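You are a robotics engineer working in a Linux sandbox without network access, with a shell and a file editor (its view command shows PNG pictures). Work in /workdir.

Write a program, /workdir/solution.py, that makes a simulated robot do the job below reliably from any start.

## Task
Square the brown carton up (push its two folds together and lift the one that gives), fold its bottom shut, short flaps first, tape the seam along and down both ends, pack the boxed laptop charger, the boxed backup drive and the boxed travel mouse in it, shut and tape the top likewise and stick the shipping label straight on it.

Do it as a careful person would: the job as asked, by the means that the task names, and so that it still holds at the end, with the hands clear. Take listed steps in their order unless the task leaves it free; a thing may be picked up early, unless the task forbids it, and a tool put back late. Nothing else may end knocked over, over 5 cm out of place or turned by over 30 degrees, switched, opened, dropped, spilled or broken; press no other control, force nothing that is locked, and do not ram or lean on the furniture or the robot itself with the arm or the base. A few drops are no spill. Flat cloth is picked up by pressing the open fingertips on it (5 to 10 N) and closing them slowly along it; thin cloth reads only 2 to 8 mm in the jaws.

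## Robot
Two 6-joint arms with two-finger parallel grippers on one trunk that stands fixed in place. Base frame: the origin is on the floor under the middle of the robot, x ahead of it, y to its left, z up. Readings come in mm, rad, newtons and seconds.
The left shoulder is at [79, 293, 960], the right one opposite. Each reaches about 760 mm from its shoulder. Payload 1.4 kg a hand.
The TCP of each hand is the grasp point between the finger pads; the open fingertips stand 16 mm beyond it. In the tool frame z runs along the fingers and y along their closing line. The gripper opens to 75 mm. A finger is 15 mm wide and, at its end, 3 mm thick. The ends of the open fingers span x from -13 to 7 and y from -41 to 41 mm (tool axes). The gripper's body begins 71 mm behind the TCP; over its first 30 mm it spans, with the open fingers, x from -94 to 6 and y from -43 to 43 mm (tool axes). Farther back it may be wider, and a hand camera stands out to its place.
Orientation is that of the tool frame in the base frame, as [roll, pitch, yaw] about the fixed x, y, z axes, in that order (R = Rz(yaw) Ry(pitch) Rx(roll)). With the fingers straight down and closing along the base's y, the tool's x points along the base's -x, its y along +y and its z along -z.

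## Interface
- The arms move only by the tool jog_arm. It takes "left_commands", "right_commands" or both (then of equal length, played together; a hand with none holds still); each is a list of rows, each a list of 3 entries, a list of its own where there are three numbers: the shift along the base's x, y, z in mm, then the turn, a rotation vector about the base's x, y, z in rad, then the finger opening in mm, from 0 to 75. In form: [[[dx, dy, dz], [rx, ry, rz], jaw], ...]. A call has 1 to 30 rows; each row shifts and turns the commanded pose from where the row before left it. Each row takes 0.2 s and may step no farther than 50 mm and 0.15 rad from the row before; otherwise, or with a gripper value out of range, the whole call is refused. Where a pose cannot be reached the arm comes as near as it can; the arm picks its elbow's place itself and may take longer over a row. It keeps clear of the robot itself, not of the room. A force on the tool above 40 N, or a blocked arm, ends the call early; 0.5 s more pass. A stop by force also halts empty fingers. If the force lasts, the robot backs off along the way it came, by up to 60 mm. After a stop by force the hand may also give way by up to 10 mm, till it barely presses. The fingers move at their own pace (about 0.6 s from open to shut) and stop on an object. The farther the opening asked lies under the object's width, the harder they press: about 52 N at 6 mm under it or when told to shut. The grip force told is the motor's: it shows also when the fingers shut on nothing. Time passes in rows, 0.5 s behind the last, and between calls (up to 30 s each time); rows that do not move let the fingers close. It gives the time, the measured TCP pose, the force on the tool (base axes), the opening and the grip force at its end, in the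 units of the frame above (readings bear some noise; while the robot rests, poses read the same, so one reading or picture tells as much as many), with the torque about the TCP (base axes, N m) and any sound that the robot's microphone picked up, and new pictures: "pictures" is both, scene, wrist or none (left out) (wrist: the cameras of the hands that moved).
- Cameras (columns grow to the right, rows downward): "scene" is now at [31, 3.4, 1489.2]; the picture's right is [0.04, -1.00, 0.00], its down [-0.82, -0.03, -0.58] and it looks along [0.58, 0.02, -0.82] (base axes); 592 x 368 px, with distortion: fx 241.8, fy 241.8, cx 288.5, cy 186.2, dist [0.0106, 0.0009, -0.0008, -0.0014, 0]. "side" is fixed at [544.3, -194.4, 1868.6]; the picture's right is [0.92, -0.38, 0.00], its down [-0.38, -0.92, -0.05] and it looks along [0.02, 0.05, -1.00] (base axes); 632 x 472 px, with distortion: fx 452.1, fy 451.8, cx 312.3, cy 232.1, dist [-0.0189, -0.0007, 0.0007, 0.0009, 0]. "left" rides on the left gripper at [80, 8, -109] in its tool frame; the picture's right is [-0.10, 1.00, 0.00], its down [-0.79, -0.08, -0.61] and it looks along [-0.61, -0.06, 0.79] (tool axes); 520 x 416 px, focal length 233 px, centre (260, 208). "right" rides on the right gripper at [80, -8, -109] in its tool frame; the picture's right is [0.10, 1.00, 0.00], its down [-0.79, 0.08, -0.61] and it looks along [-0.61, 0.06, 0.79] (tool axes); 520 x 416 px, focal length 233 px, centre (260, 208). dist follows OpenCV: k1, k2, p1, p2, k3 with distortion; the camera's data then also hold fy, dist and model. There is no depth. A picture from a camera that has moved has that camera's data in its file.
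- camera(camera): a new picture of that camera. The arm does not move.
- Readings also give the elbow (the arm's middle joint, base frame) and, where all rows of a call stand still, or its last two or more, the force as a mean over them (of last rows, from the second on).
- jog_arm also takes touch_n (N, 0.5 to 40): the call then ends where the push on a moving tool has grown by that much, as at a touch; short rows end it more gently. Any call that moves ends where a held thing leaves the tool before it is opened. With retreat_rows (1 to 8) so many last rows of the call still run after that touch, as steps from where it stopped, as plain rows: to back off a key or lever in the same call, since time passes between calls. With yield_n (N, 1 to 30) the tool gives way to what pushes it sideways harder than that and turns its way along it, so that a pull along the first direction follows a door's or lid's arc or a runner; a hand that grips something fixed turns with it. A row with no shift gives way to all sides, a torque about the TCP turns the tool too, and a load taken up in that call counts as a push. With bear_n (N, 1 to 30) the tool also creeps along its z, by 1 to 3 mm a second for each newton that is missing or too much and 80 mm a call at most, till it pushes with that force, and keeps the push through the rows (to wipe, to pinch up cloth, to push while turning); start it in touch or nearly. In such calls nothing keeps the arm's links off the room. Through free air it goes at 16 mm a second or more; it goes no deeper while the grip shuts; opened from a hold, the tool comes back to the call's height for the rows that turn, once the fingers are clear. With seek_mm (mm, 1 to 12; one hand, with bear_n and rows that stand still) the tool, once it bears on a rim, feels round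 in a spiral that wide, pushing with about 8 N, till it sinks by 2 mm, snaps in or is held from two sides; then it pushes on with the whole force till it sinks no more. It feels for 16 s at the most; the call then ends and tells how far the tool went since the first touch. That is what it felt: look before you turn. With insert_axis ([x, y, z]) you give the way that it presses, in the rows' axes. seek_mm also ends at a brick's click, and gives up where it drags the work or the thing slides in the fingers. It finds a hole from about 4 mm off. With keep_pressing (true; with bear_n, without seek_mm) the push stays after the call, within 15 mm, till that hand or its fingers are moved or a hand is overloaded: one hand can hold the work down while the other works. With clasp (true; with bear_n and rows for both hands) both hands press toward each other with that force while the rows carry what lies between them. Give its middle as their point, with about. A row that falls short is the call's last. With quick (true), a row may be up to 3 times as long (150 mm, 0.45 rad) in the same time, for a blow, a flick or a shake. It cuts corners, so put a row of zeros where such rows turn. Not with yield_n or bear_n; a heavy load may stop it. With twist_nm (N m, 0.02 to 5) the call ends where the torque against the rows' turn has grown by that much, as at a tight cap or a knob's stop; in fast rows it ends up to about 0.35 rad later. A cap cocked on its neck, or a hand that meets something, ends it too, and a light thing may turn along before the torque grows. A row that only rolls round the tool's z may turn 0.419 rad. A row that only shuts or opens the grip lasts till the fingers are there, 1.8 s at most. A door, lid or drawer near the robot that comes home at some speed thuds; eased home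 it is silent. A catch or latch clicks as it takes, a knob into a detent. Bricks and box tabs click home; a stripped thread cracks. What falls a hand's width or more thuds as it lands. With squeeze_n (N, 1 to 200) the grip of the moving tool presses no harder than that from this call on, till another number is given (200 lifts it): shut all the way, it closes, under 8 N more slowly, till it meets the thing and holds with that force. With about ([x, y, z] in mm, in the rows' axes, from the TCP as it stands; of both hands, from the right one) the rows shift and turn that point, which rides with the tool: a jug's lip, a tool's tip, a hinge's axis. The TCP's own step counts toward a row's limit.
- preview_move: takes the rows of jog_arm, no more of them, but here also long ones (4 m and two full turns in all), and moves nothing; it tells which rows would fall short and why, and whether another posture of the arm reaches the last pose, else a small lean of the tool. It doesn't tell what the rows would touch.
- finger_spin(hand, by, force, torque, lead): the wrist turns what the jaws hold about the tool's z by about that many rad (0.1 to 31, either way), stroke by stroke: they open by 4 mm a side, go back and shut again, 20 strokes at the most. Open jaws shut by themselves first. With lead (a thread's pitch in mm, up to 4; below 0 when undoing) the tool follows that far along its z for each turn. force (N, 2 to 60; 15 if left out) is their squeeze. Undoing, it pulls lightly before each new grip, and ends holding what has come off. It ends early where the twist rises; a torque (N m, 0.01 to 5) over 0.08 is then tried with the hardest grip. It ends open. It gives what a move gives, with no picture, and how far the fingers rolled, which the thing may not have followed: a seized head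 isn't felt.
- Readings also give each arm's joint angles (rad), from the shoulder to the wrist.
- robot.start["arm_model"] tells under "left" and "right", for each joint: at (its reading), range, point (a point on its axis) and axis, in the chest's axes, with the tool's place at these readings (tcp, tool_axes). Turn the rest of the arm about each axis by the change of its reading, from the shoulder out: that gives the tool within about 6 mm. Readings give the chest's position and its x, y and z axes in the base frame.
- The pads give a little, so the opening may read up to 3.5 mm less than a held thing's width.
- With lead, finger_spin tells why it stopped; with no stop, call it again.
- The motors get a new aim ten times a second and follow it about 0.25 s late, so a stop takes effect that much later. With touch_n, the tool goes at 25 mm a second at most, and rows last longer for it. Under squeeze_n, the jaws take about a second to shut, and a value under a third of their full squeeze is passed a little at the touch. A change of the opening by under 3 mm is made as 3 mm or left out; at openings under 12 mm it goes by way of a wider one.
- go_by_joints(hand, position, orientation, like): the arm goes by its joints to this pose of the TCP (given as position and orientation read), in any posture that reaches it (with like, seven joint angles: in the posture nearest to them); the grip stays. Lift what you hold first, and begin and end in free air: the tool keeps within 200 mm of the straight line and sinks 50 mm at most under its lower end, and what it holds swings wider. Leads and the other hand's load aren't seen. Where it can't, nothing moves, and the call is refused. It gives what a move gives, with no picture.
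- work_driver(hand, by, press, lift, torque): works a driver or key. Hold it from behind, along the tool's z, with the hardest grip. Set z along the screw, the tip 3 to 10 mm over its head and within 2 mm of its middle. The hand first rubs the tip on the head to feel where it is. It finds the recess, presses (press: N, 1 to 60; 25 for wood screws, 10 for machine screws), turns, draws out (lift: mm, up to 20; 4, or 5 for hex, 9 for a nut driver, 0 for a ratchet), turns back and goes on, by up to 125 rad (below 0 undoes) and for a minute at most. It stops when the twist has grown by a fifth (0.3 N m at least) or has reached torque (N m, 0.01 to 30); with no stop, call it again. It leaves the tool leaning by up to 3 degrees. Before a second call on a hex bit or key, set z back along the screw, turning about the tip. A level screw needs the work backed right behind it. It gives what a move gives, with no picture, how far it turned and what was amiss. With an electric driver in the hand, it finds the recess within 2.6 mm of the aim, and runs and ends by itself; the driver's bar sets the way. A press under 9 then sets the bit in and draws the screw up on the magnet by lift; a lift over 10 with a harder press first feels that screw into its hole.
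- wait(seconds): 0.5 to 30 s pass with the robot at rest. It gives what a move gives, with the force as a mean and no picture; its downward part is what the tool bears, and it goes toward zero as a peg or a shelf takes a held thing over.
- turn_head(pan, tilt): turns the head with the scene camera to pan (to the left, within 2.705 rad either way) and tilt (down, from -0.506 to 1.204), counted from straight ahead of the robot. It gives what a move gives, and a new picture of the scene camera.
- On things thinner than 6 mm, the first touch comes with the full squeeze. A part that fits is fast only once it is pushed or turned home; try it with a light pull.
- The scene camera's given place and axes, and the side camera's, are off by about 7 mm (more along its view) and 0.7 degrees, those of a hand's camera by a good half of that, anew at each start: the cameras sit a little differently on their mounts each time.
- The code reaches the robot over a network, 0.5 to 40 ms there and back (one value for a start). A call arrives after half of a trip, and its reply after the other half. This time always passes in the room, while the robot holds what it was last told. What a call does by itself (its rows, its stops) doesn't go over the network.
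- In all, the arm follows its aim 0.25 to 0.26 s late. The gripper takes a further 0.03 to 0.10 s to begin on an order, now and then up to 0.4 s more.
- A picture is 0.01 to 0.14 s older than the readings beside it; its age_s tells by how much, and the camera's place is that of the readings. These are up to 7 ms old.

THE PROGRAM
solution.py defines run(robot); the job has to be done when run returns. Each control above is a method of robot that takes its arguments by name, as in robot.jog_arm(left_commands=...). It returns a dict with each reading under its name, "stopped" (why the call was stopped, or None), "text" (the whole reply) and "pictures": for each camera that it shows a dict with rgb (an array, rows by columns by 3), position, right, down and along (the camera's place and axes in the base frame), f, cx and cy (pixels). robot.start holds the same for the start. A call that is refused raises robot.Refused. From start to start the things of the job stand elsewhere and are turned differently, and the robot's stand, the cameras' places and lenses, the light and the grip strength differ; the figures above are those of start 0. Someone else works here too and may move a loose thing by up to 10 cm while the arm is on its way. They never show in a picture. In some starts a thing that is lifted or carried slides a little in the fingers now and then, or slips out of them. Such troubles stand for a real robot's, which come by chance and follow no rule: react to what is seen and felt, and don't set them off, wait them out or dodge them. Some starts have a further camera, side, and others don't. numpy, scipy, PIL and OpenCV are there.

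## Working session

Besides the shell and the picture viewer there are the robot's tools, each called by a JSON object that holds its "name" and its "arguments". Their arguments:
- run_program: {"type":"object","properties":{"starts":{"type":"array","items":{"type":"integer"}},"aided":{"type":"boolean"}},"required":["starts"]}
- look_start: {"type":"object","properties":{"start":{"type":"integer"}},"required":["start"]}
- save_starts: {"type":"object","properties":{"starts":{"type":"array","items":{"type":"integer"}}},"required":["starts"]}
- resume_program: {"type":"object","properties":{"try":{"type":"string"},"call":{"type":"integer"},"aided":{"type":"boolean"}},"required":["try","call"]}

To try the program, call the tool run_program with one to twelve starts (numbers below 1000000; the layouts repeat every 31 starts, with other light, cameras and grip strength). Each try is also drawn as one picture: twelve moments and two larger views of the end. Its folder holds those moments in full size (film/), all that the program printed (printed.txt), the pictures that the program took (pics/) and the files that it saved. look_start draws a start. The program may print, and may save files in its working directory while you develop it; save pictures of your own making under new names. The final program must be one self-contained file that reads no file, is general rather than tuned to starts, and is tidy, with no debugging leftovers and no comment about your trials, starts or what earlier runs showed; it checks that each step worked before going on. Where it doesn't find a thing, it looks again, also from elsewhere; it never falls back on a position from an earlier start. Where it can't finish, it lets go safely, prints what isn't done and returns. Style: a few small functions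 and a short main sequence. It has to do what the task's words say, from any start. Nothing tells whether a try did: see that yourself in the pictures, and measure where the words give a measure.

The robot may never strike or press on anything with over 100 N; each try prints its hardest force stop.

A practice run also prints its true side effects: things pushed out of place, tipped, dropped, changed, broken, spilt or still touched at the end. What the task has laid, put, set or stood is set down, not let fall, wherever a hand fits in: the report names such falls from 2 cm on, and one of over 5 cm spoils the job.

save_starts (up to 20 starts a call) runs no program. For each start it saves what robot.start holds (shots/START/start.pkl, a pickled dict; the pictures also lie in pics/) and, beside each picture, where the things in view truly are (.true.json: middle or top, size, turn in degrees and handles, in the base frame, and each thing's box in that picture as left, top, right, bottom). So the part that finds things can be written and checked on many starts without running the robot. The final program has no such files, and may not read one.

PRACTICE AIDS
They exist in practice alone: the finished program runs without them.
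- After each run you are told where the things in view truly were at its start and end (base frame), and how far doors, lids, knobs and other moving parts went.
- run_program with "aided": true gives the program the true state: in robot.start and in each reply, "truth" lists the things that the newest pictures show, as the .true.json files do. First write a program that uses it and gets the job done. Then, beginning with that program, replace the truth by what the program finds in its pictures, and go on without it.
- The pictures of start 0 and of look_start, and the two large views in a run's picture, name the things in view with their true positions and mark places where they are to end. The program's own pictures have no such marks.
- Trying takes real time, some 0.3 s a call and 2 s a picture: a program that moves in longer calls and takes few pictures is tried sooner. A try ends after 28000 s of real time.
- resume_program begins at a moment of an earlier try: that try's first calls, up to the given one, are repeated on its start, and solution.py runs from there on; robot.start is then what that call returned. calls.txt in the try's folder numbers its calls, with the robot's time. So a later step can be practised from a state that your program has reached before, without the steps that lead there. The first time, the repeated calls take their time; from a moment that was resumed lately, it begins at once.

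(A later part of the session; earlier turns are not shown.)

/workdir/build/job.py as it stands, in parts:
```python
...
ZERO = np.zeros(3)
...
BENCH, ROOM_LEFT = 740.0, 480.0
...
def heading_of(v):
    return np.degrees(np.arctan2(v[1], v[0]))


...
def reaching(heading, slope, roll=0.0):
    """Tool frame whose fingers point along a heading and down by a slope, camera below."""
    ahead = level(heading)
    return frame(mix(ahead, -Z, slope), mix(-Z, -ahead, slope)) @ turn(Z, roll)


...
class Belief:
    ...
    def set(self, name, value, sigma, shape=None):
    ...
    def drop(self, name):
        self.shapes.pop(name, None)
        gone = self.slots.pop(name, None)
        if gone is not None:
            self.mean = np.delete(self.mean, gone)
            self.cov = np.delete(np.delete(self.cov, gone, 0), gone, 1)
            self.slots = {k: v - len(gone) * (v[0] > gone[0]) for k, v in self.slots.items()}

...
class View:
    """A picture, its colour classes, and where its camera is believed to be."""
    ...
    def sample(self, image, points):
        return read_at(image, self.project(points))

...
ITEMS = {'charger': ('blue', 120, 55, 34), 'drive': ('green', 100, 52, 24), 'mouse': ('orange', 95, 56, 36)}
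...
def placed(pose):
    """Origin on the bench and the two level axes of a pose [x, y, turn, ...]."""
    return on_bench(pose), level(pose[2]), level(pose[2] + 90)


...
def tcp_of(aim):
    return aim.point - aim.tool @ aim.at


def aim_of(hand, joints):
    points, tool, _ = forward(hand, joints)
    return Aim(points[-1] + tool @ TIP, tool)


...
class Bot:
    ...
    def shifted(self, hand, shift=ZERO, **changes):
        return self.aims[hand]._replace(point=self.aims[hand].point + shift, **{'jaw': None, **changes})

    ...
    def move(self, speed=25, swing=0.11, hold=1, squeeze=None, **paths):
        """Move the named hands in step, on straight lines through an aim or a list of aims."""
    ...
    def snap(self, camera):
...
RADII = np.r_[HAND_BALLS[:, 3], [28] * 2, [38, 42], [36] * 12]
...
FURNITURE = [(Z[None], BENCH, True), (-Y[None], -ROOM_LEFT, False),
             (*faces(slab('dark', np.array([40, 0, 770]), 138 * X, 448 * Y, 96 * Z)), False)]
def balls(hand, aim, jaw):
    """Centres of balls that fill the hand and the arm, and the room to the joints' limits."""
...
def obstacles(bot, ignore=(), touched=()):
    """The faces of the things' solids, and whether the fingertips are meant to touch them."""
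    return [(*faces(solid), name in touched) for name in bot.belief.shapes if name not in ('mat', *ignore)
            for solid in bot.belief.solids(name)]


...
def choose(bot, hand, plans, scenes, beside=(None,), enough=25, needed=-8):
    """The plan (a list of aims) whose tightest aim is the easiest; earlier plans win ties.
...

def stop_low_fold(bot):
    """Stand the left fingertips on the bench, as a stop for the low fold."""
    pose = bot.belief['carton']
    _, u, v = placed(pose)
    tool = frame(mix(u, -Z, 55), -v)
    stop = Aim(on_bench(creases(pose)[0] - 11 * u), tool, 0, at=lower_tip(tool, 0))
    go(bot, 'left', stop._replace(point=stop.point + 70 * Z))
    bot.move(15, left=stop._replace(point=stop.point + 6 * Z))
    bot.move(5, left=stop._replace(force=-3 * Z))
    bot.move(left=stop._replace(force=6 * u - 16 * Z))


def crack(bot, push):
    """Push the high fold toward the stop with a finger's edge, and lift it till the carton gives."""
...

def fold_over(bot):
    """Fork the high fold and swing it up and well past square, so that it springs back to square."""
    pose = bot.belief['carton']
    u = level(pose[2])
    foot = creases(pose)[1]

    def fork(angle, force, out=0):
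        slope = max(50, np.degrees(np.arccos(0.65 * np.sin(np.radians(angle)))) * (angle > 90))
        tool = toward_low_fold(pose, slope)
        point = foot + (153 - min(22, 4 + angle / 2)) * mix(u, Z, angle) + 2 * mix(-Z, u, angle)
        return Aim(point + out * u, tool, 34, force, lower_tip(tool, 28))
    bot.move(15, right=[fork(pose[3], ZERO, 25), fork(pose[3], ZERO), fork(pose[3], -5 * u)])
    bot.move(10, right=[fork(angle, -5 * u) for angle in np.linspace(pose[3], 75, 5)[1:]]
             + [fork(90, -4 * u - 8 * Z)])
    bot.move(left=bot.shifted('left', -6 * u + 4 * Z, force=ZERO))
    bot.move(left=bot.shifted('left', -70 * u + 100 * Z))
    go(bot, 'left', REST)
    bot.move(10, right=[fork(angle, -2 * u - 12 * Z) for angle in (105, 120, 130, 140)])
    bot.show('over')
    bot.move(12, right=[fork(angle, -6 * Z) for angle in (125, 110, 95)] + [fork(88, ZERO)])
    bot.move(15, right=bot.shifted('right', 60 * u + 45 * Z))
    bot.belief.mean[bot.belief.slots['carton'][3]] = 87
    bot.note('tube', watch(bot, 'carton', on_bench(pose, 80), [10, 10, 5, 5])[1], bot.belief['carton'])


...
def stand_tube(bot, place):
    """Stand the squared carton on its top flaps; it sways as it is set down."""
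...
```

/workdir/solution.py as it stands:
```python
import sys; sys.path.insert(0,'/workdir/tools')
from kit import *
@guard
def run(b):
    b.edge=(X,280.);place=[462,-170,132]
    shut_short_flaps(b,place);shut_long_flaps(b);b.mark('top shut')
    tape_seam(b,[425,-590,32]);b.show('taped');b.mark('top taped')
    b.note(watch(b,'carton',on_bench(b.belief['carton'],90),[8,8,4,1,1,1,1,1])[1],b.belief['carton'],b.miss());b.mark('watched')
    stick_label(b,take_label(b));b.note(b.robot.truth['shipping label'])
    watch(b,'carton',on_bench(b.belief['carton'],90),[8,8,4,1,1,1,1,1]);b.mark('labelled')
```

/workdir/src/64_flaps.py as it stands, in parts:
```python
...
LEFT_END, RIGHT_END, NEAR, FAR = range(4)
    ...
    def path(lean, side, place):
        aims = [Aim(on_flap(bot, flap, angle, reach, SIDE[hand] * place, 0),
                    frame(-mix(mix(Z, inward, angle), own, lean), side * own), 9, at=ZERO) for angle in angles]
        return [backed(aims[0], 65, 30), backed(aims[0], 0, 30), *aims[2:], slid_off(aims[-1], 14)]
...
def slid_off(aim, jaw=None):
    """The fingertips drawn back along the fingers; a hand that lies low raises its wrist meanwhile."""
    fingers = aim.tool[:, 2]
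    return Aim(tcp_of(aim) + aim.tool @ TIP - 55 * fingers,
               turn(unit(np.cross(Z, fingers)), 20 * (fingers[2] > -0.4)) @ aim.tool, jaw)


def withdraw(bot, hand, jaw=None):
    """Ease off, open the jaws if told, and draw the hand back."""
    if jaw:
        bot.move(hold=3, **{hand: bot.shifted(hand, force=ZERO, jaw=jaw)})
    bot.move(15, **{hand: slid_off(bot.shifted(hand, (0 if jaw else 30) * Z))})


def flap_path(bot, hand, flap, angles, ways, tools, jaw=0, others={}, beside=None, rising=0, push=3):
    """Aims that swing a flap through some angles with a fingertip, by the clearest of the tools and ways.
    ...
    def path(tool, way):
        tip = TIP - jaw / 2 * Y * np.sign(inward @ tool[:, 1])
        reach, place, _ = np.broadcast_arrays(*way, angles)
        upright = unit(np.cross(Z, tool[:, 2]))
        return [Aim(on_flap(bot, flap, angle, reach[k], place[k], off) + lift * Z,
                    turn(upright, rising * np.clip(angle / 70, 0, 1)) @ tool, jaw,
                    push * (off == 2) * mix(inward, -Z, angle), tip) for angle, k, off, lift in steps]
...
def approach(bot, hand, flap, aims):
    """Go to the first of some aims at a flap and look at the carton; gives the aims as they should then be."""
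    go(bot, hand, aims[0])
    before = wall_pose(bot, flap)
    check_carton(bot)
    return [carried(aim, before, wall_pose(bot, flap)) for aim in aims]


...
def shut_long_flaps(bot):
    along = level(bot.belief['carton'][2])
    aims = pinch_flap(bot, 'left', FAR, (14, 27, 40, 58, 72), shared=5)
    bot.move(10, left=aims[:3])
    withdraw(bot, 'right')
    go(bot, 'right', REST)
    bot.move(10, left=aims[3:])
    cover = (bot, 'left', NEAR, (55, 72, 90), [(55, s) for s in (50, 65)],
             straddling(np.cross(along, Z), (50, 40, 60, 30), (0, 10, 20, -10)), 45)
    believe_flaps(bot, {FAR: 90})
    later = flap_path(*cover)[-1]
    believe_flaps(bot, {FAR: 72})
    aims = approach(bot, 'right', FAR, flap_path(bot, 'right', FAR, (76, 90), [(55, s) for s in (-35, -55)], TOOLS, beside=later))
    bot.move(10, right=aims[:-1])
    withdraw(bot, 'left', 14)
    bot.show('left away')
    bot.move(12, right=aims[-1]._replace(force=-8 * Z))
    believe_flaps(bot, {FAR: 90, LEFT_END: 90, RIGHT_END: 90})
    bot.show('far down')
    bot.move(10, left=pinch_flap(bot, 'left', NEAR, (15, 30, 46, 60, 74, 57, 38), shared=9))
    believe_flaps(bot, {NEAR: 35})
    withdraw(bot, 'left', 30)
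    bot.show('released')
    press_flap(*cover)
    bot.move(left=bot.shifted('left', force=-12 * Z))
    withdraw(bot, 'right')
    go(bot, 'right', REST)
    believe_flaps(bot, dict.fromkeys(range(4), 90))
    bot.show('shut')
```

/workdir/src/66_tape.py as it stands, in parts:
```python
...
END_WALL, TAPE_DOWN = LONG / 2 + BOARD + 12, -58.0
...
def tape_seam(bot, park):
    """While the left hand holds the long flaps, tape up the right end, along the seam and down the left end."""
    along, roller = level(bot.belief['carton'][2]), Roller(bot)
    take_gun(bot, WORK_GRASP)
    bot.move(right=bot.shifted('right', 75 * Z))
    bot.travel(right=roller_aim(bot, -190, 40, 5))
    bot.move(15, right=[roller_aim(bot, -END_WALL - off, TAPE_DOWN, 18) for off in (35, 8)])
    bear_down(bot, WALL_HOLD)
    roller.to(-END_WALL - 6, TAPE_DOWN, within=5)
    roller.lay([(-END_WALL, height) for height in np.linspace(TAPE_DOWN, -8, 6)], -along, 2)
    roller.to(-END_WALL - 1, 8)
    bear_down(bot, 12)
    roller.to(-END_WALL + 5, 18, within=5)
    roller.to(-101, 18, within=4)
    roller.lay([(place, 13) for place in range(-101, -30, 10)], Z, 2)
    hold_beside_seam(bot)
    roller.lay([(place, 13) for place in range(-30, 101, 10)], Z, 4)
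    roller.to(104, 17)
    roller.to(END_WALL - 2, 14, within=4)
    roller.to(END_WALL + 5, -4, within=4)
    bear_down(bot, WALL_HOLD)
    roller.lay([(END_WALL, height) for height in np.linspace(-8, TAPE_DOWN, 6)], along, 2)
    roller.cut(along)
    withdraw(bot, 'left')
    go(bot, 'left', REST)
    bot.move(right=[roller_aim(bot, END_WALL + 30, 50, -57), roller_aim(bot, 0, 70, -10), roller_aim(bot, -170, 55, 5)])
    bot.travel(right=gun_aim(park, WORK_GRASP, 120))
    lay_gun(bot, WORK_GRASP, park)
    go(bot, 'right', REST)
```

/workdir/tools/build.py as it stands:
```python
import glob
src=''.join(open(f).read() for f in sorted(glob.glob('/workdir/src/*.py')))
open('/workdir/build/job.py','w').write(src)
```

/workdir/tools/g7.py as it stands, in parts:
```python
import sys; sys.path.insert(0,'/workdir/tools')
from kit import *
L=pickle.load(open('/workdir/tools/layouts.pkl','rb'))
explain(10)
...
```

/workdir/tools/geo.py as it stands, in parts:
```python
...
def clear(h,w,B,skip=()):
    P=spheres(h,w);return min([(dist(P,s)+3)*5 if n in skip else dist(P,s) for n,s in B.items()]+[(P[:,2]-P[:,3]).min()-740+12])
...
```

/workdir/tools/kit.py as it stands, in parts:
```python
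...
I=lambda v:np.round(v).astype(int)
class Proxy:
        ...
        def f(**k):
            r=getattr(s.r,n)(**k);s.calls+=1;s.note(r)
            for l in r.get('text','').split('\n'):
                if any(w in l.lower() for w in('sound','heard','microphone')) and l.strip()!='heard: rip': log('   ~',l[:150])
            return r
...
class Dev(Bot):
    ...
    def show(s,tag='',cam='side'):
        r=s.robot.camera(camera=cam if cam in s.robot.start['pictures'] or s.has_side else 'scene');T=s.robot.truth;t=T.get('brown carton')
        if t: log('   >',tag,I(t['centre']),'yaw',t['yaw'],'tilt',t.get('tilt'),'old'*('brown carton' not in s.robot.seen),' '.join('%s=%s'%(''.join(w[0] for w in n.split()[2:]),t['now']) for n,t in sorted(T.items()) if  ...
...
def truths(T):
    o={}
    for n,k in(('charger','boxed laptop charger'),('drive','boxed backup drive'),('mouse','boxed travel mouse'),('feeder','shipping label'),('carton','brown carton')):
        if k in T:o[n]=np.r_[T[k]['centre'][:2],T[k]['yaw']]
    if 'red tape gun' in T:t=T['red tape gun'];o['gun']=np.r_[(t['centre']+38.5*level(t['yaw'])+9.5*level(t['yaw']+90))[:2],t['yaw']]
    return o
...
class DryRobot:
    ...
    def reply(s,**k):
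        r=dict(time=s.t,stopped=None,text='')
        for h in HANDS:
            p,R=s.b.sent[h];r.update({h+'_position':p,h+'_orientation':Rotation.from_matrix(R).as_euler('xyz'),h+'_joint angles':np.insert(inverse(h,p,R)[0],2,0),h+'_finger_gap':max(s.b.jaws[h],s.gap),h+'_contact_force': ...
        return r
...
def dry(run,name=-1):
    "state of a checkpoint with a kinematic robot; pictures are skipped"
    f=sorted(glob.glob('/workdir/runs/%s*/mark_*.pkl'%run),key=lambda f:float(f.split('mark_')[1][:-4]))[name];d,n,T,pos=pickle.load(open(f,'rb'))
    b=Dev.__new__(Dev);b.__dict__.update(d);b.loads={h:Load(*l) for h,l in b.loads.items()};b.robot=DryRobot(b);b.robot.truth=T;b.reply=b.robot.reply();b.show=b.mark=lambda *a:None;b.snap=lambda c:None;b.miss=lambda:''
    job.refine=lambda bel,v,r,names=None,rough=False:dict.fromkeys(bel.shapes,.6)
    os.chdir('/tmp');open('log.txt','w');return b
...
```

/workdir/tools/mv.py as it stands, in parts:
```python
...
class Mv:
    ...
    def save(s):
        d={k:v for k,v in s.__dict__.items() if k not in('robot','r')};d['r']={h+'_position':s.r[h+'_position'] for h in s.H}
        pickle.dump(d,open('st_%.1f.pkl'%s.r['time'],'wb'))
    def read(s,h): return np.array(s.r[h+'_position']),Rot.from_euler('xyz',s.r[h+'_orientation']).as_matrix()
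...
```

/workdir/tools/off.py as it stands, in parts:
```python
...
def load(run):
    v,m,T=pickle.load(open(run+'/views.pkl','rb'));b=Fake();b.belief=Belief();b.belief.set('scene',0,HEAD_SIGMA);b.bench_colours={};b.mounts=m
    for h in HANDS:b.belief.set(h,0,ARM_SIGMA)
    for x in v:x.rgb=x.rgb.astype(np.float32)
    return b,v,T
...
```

View /workdir/v/g.png

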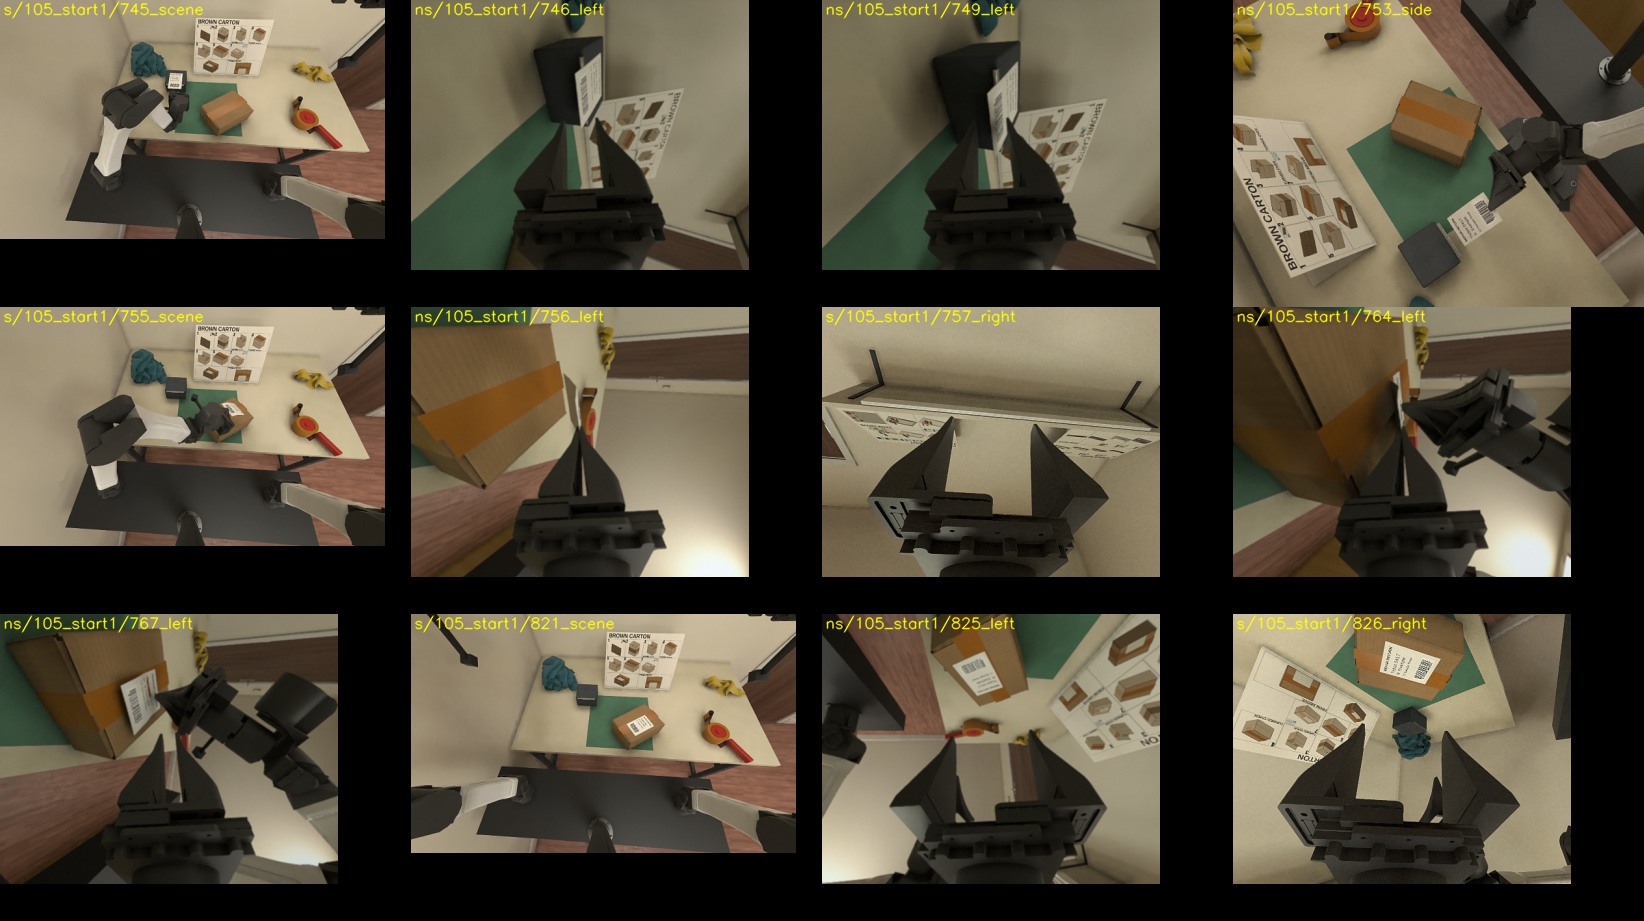

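```bash
cd /workdir && grep -n -A8 "ease right 20 (80" runs/105_start1/log.txt | sed -E 's/ +/ /g' | cut -c1-170; grep -B4 -A3 -E "heard: (rip, snap|snap, rip)" runs/105_start1/log.txt | sed -E 's/ +/ /g' | cut -c1-150
tools/sol <<'EOF'
o,u,v=placed(b.belief['carton'])
for h in HANDS: go(b,h,REST)
for h in HANDS:
    e=SIDE[h]*u;t=o+108*e+50*Z
    a=choose(b,h,([Aim(t-T@[25,0,d],T,75)] for d in (60,80) for T in [reaching(heading_of(-e)+k,s,r) for k in (0,20,-20,40,-40) for s in (35,45,55) for r in (180,90,-90,0)]),[obstacles(b)],enough=15)[0]
    go(b,h,a);b.snap(h);go(b,h,REST)
EOF
```

```text
54: # ease right 20 (80, 60, 0)
55-go:847 988 r [ 521 -184 892] e [-2 -4 2] [ 0 -1 0] F [0 0 1] g0 
56- # fit 0.55 [ 462.5 -164.6 130.2 2.5 83.8 87.9 -1.9 70.6] ERR along -1.2 across -0.3 yaw -0.1
57-shut_long:1309 991 r [ 522 -186 854] e [8 3 4] [ 2 -3 1] F [3 2 6] g0 
58-withdraw:1198 992 l [418 -82 851] e [-3 2 -2] [0 1 0] F [ 0 0 -1] g14 
59-withdraw:1199 994 l [388 -61 862] e [-1 0 6] [ 0 -1 -1] F [ 0 0 -2] g14 
60- > left away [ 495 -120 787] yaw -57.0 tilt 90 bbf=90.0 fbf=90.0 ftf=55.4 lbf=89.7 ltf=88.6 lw=88.0 rbf=89.7 rtf=86.1 
61-shut_long:1312 995 r [ 527 -185 844] e [15 5 7] [ 2 -4 1] F [ 2 2 11] g0 
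62- > far down [ 495 -120 787] yaw -57.0 tilt 90 bbf=90.0 fbf=90.0 ftf=64.5 lbf=89.7 ltf=88.9 lw=88.0 rbf=89.7 rtf=87.2 
 # -126.5 -58.0 miss [ 1 -4 -2] [0 2 1] [0 0 0] [-2 1 -5]
 # -120.5 -58.0 miss [-4 0 0] [2 2 1] [-3 0 0] [-5 2 -5]
 # -120.5 -58.0 miss [1 2 5] [-1 1 -2] [-2 0 0] [-3 -1 -5]
 # -120.5 -48.0 miss [ 1 1 -4] [0 0 1] [-1 0 0] [-6 0 -5]
 ~ heard: rip, snap, rip
 # -120.5 -38.0 miss [ 1 1 -1] [-1 0 1] [0 0 0] [-6 1 -6]
 # -120.5 -28.0 miss [ 0 1 -1] [ 0 -1 2] [0 0 0] [-6 1 -6]
 # -120.5 -18.0 miss [1 1 0] [ 0 -1 2] [0 0 0] [-6 0 -6]
--
 # 120.5 -8.0 miss [ 0 -1 -2] [ 0 -1 0] [ 3 0 -1] [ 4 -1 -5]
 # 120.5 -18.0 miss [ 1 -2 3] [-1 0 -2] [ 4 0 -1] [ 6 0 -3]
 # 120.5 -28.0 miss [ 0 -2 0] [ 0 1 -1] [ 4 0 -1] [ 6 0 -2]
 # 120.5 -38.0 miss [ 0 -1 0] [ 0 2 -1] [ 4 0 -1] [ 6 -2 -3]
 ~ heard: snap, rip
 # 120.5 -48.0 miss [1 0 0] [ 0 2 -1] [ 5 0 -1] [ 6 -1 -2]
 # 120.5 -58.0 miss [0 1 1] [ 0 2 -2] [ 5 0 -1] [ 7 -1 -2]
 # 120.5 -58.0 miss [ 1 1 -1] [-1 1 -1] [ 6 0 -1] [ 3 0 -3]
```

{"name": "resume_program", "arguments": {"try": "105_start1", "call": 764, "aided": true}}

```text
start 1: the program ran to its end; ended at 1334 s after 10 calls; force stops 0; side effects: none; picture: runs/106_start1/film.png
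truly, at the start (base frame, mm): brown carton middle [450.0, -115.0, 742.0], turned -90.0 degrees; boxed laptop charger middle [350.0, 186.0, 757.0], turned 62.0 degrees; brown carton inside top [410.0, -115.0, 818.0], turned -90.0 degrees; boxed backup drive middle [489.0, 132.0, 752.0], turned -122.0 degrees; boxed travel mouse middle [402.0, 323.0, 758.0], turned 32.0 degrees; shipping label middle [614.0, 120.0, 815.0], turned -90.0 degrees; brown carton left bottom flap middle [370.0, -85.0, 748.0], turned to 0.0 degrees (shut 90.0, open 0.0); brown carton front bottom flap middle [366.0, -115.0, 742.0], turned to 0.0 degrees (shut 90.0, open 0.0); brown carton left wall middle [450.0, -85.0, 748.0], turned to 2.0 degrees (shut 90.0, open 0.0); brown carton back bottom flap middle [366.0, -265.0, 751.0], turned to 0.0 degrees (shut 90.0, open 0.0); brown carton back wall middle [450.0, -265.0, 751.0], turned to 178.0 degrees (shut 90.0, open 0.0); brown carton left top flap middle [530.0, -85.0, 748.0], turned to 0.0 degrees (shut 90.0, open 0.0); brown carton front top flap middle [534.0, -115.0, 742.0], turned to 0.0 degrees (shut 90.0, open 0.0); brown carton back top flap middle [534.0, -265.0, 751.0], turned to 0.0 degrees (shut 90.0, open 0.0); label feeder middle [640.0, 120.0, 777.0], turned -90.0 degrees
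truly, at the end (base frame, mm): brown carton middle [496.0, -122.0, 787.0], turned -57.0 degrees; boxed laptop charger middle [402.0, -186.0, 764.0], turned 124.0 degrees; brown carton inside top [432.0, -164.0, 748.0], turned -57.0 degrees; boxed backup drive middle [461.0, -149.0, 759.0], turned -57.0 degrees; boxed travel mouse middle [464.0, -149.0, 789.0], turned -58.0 degrees; shipping label middle [415.0, -174.0, 835.0], turned -147.0 degrees
truly, parts that move: brown carton left bottom flap turns from 90 (shut) to 0 (open) degrees: 0 at the start, 0 to 89.8 on the way, 89.7 at the end; brown carton front bottom flap turns from 90 (shut) to 0 (open) degrees: 0 at the start, 0 to 90.1 on the way, 90 at the end; brown carton left wall turns from 90 (shut) to 0 (open) degrees: 2 at the start, 2 to 88.1 on the way, 88 at the end; brown carton back bottom flap turns from 90 (shut) to 0 (open) degrees: 0 at the start, 0 to 90.1 on the way, 90 at the end; brown carton back wall turns from 90 (shut) to 0 (open) degrees: 178 at the start, 91.9 to 178 on the way, 92 at the end; brown carton left top flap turns from 90 (shut) to 0 (open) degrees: 0 at the start, 0 to 90.7 on the way, 89.8 at the end; brown carton front top flap turns from 90 (shut) to 0 (open) degrees: 0 at the start, -5.5 to 90.2 on the way, 90 at the end; brown carton back top flap turns from 90 (shut) to 0 (open) degrees: 0 at the start, -9.6 to 90.3 on the way, 90.1 at the end
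```

```bash
cd /workdir && python3 - <<'EOF'
from PIL import Image
import glob
fs=sorted(glob.glob('runs/106_start1/pics/*.png'))[-2:]
ims=[Image.open(f).crop((60,0,460,300)).resize((640,480),Image.LANCZOS) for f in fs]
l=Image.open('runs/105_start1/pics/757_right.png')
s=Image.open('runs/105_start1/pics/753_side.png').crop((0,180,250,440)).rotate(-70,expand=True,resample=Image.BICUBIC);s=s.resize((s.width*2,s.height*2),Image.LANCZOS)
o=Image.new('RGB',(1280+s.width,max(480,s.height)))
for k,i in enumerate(ims+[s]):o.paste(i,(640*k,0))
o.save('v/g.png');print(fs)
EOF
```

```text
['runs/106_start1/pics/836_left.png', 'runs/106_start1/pics/840_right.png']
```

View /workdir/v/g.png

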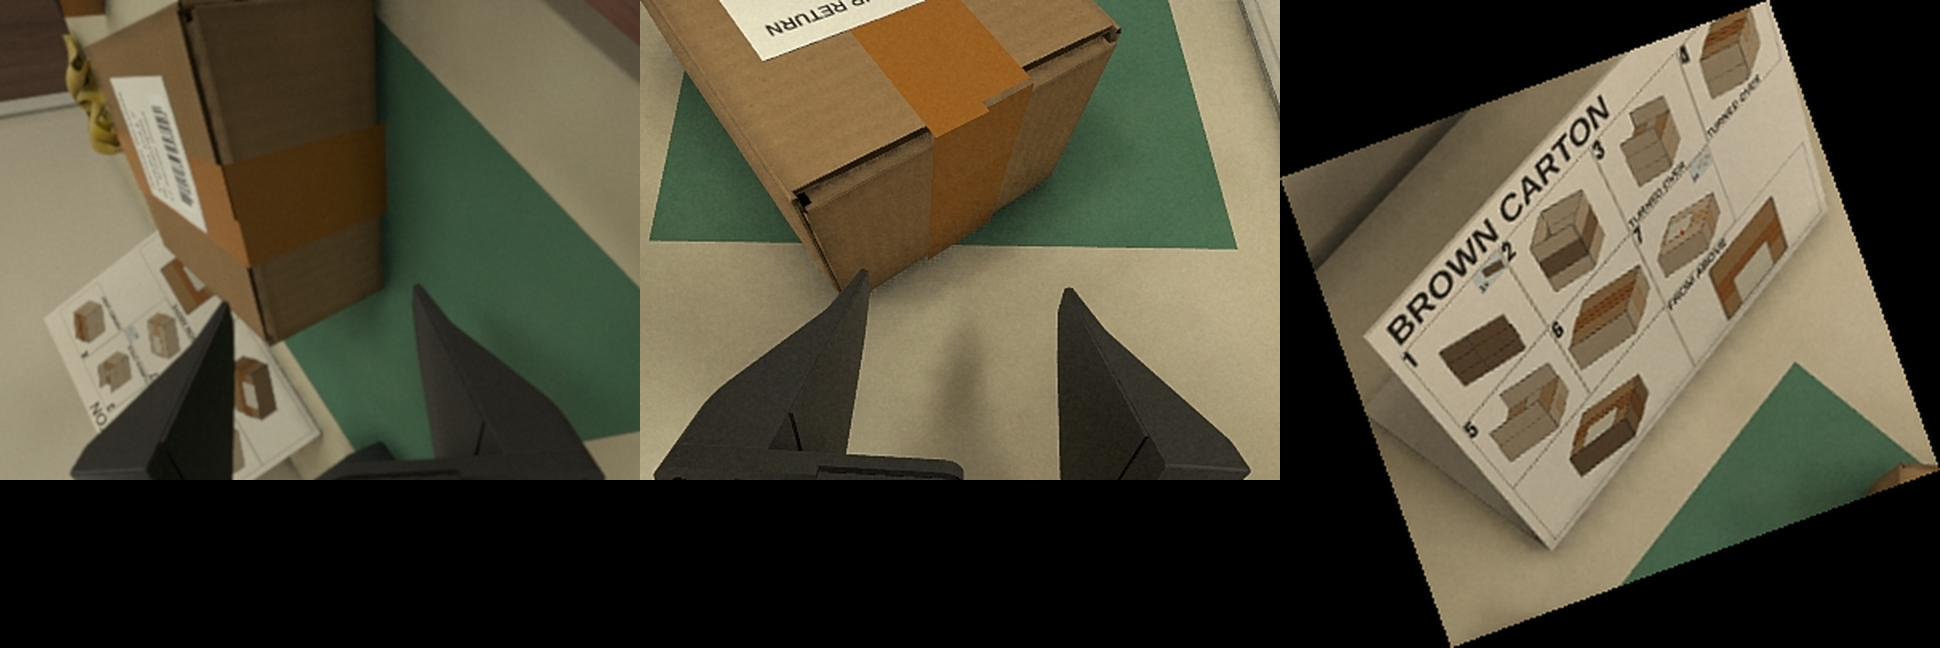

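```bash
cd /workdir && ls v | head -60 | tr '\n' ' '; ls runs | head -5; ls runs/002*/pics runs/001*/pics | tr '\n' ' ' | cut -c1-900
```

```text
a.png b.png g.png 003_start0
004_start0
005_start1
006_start1
007_start1ls: cannot access 'runs/002*/pics': No such file or directory
ls: cannot access 'runs/001*/pics': No such file or directory
```

```bash
cd /workdir && python3 - <<'EOF'
p='src/64_flaps.py';s=open(p).read()
s=s.replace('''    aims = approach(bot, 'right', FAR, flap_path(bot, 'right', FAR, (76, 90), [(55, s) for s in (-35, -55)], TOOLS, beside=later))
    bot.move(10, right=aims[:-1])
    withdraw(bot, 'left', 14)
    bot.show('left away')
    bot.move(12, right=aims[-1]._replace(force=-8 * Z))
''','''    aims = approach(bot, 'right', FAR, flap_path(bot, 'right', FAR, (76, 84, 90), [(60, s) for s in (-35, -55)],
                                                 TOOLS, beside=later, push=7))
    bot.move(10, right=aims[:-2])
    bot.move(hold=2, left=bot.shifted('left', force=ZERO, jaw=14), right=aims[-2])
    bot.move(15, left=slid_off(bot.aims['left']), right=aims[-1]._replace(force=-10 * Z))
''')
open(p,'w').write(s)
p='src/66_tape.py';s=open(p).read()
s=s.replace('-58.0','-47.0').replace('np.linspace(TAPE_DOWN, -8, 6)','np.linspace(TAPE_DOWN, -8, 5)').replace('np.linspace(-8, TAPE_DOWN, 6)','np.linspace(-8, TAPE_DOWN, 5)')
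open(p,'w').write(s)
EOF
python3 tools/build.py
cat > tools/tv.py <<'EOF'
import sys; sys.path.insert(0,'/workdir/tools')
from kit import *
L=pickle.load(open('/workdir/tools/layouts.pkl','rb'))
ims=[]
for k in range(31):
    st=pickle.load(open(f'/workdir/shots/{k}/start.pkl','rb'));v=View('scene',st['pictures']['scene'])
    x,y=np.meshgrid(np.arange(900,150,-5),np.arange(550,-900,-5),indexing='ij');g=np.dstack([x,y,np.full(x.shape,BENCH)])
    im=v.sample(v.rgb,g);im=np.clip(im*200/np.percentile(im,90),0,255).astype(np.uint8).copy()
    for xx in(300,500,700):cv2.line(im,(0,(900-xx)//5),(6,(900-xx)//5),(255,255,0))
    for yy in(0,-500):cv2.line(im,((550-yy)//5,140),((550-yy)//5,150),(255,255,0))
    cv2.putText(im,str(k),(2,14),0,.55,(255,255,0),2);ims.append(im)
    T=L[k]['T'];t=truths(T if isinstance(T,dict) else {a['name']:a for a in T});print(k,'mat',I(L[k]['mat']),'gun',I(t['gun']) if 'gun' in t else None,'flat',I(t['carton']) if 'carton' in t else None)
ims+=[ims[0]*0]*5
from PIL import Image
Image.fromarray(np.vstack([np.hstack(ims[r*6:r*6+6]) for r in range(6)])).save('/workdir/v/g.png')
EOF
python3 tools/tv.py | paste - - | sed -E 's/ +/ /g'
```

```text
0 mat [ 545 -100 2] gun None flat [ 526 -158 -86]	1 mat [495 -5 2] gun None flat [ 450 -115 -90]
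2 mat [505 15 2] gun None flat [ 477 -145 -115]	3 mat [505 -10 4] gun None flat [465 -90 -64]
4 mat [450 -75 2] gun None flat [ 406 -187 -10]	5 mat [485 -45 2] gun None flat None
6 mat [520 50 36] gun None flat [500 -93 -79]	7 mat [495 -30 2] gun None flat [ 408 -149 -79]
8 mat [ 550 -115 -2] gun None flat None	9 mat [ 540 -115 6] gun None flat [ 480 -138 -53]
10 mat [455 -85 -2] gun None flat [ 447 -160 -64]	11 mat [530 -85 2] gun None flat None
12 mat [550 -50 -2] gun [ 554 -478 -5] flat [ 476 -158 -77]	13 mat [445 -50 -36] gun None flat None
14 mat [565 -20 -2] gun None flat [ 484 -190 -74]	15 mat [ 550 -125 2] gun None flat None
16 mat [565 -60 32] gun None flat [ 500 -165 -90]	17 mat [ 550 -130 -2] gun None flat None
18 mat [480 -50 2] gun [ 527 -536 22] flat [ 431 -255 -8]	19 mat [ 505 -130 2] gun None flat [ 423 -173 -24]
20 mat [520 20 32] gun None flat [447 -81 -96]	21 mat [ 570 -155 2] gun None flat [ 500 -165 -90]
22 mat [ 435 -135 -46] gun None flat None	23 mat [ 555 -135 2] gun None flat [ 533 -122 -98]
24 mat [570 -25 18] gun None flat None	25 mat [575 -60 -22] gun None flat None
26 mat [ 560 -135 -2] gun None flat [ 518 -107 -97]	27 mat [ 540 -125 2] gun None flat None
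28 mat [495 -15 2] gun None flat [ 450 -103 5]	29 mat [ 545 -125 2] gun None flat [ 525 -211 -75]
30 mat [ 500 -130 2] gun [ 574 -524 -17] flat [ 448 -223 -86]	
```

View /workdir/v/g.png

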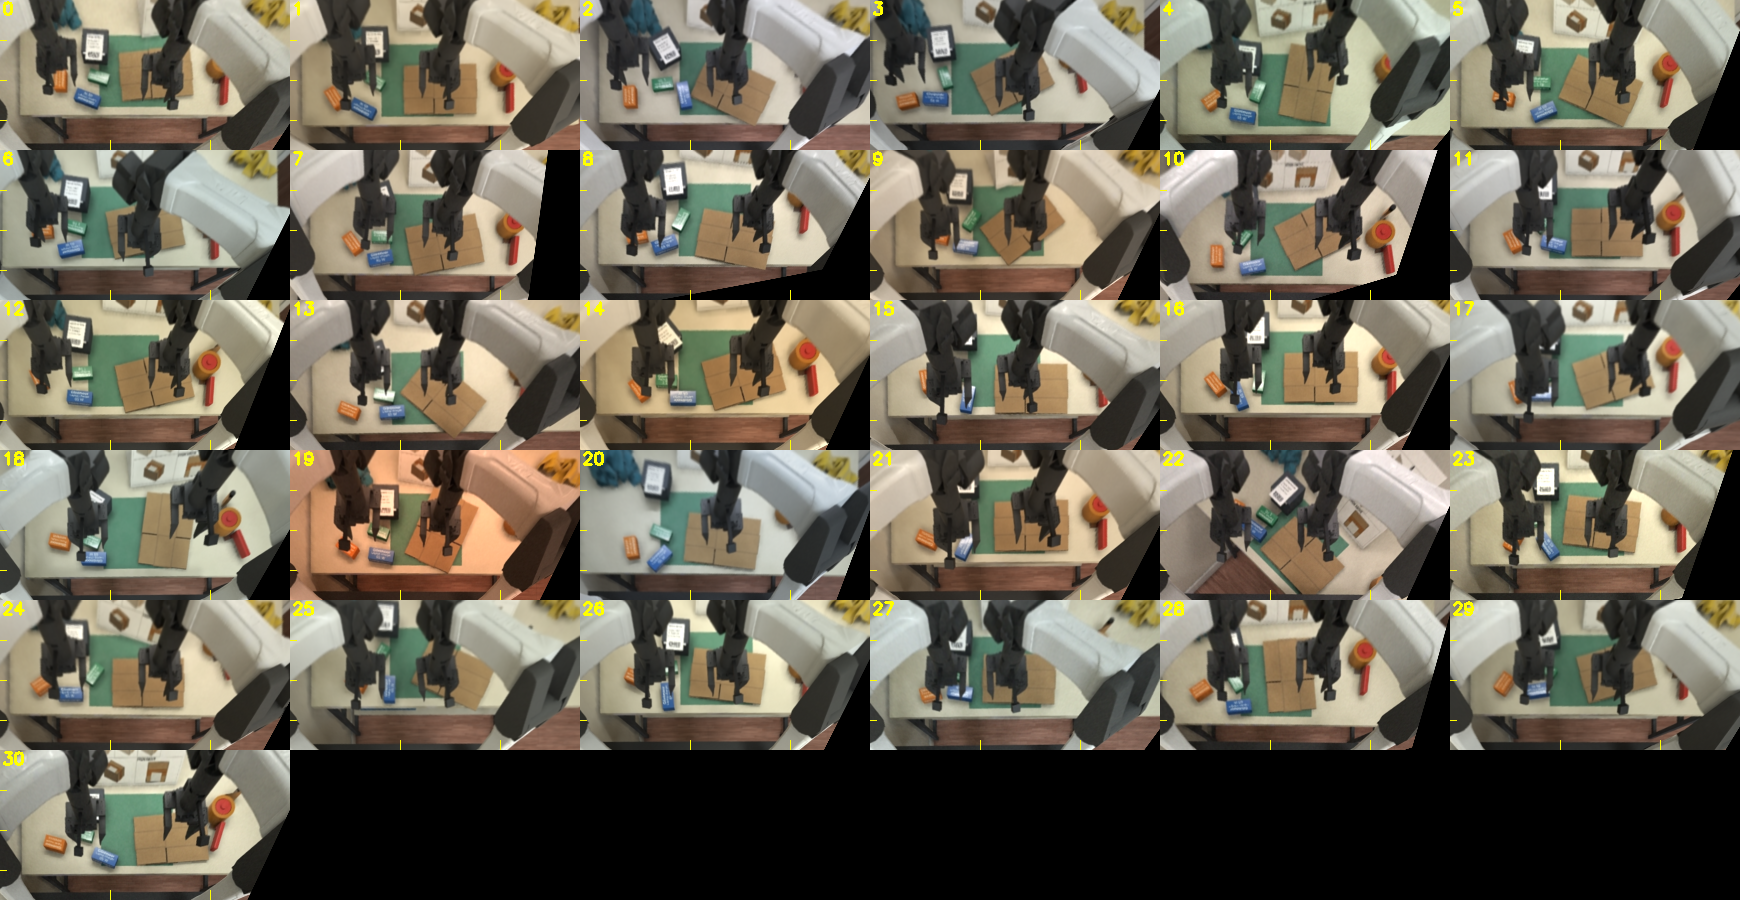

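```bash
cd /workdir && cat > tools/g8.py <<'EOF'
import sys; sys.path.insert(0,'/workdir/tools')
from kit import *
# ease of every move of the squaring sequence over flat poses
rec=[]
def mv(s,speed=25,swing=.11,hold=1,squeeze=None,**p):
    fr=[f.name for f in traceback.extract_stack() if f.name in('stop_low_fold','crack','fold_over','tip_up')][-1]
    for h,a in p.items():
        for x in a if isinstance(a,list) else [a]:
            s.jaws[h]=s.jaws[h] if x.jaw is None else x.jaw
            c,room=balls(h,x,s.jaws[h]);n,o,_=FURNITURE[2]
            rec.append((fr,min(2*room,((c@n.T-o).max(1)-RADII).min())));s.aims[h]=x;s.sent[h]=tcp_of(x),x.tool
    s.reply=s.robot.reply()
Dev.move=mv;job.go=lambda b,h,g:mv(b,**{h:g if isinstance(g,Aim) else aim_of(h,g)});job.watch=lambda *a:(0,0);job.glance=lambda *a:0
oc=job.choose;job.choose=lambda *a,**k:oc(*a,**{**k,'needed':-999})
b=dry('035')
for n in(*ITEMS,'gun','feeder'):b.belief.drop(n)
for yaw in(-105,-95,-85,-75,-65,-55):
  for y in(-110,-150,-190):
    o=[]
    for x in(430,460,490,520):
        rec.clear();b.belief.set('carton',[x,y,yaw,2],[1]*4,tube_shape);stop_low_fold(b);crack(b,15);b.belief.mean[b.belief.slots['carton'][3]]=16;fold_over(b);stand_tube(b,np.array([462,-170,132.]))
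        o.append('%4d%4d%4d%4d'%tuple(min(99,min(e for f,e in rec if f==n)) for n in('stop_low_fold','crack','fold_over','tip_up')))
    print(yaw,y,' | '.join(o))
EOF
time python3 tools/g8.py
```

```text
-105 -110   27  51  20  15 |    0  58  -8  15 |  -29  57 -37  15 |  -57  51 -67  15
-105 -150   13  51  12  15 |  -14  48 -16  15 |  -41  43 -45  15 |  -69  35 -74  15
-105 -190   -3  38   0  15 |  -29  33 -27  15 |  -56  26 -55  15 |  -84  16 -83  15
-95 -110   58  57  56  15 |   46  51  50  15 |   17  44  21  15 |  -10  30  -8  15
-95 -150   58  42  43  15 |   32  36  39  15 |    4  26  11  15 |  -22   8 -16  15
-95 -190   42  26  29  15 |   16  17  23  15 |  -10   0  -3  15 |  -37 -15 -31  15
-85 -110   58  47  52  12 |   58  38  46  15 |   58  16  33  15 |   35  -9   6  15
-85 -150   58  31  39  12 |   58  18  32  15 |   49  -9  12  15 |   22 -29 -12  15
-85 -190   58   9  24  12 |   58 -16  13  15 |   33 -29 -10  15 |    6 -44 -34  15
-75 -110   58  31  48   9 |   58   6  23  15 |   58 -20  -3  15 |   58 -41 -30  15
-75 -150   58  10  29   9 |   58 -14   3  15 |   58 -33 -22  15 |   58 -59 -48  15
-75 -190   58 -14   6  13 |   58 -35 -18  25 |   58 -54 -43  15 |   46 -80 -68  15
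-65 -110   58   1  18   9 |   58 -25  -9  15 |   58 -49 -36  15 |   58 -77 -64  15
-65 -150   58 -18   0  18 |   58 -39 -26  20 |   58 -66 -53  25 |   58 -93 -80  15
-65 -190   58 -37 -20  10 |   58 -59 -46  10 |   58 -85 -72  12 |   58-111 -98  14
-55 -110   50 -25  -9  10 |   58 -52 -37  14 |   58 -80 -66  19 |   58-109 -94  15
-55 -150   50 -40 -25  10 |   58 -67 -52  11 |   58 -95 -80  21 |   58-123-108  15
-55 -190   50 -58 -43  10 |   58 -85 -70  18 |   58-111 -97  27 |   58-139-124  15
real	0m3.234s
user	0m3.350s
sys	0m0.032s
```

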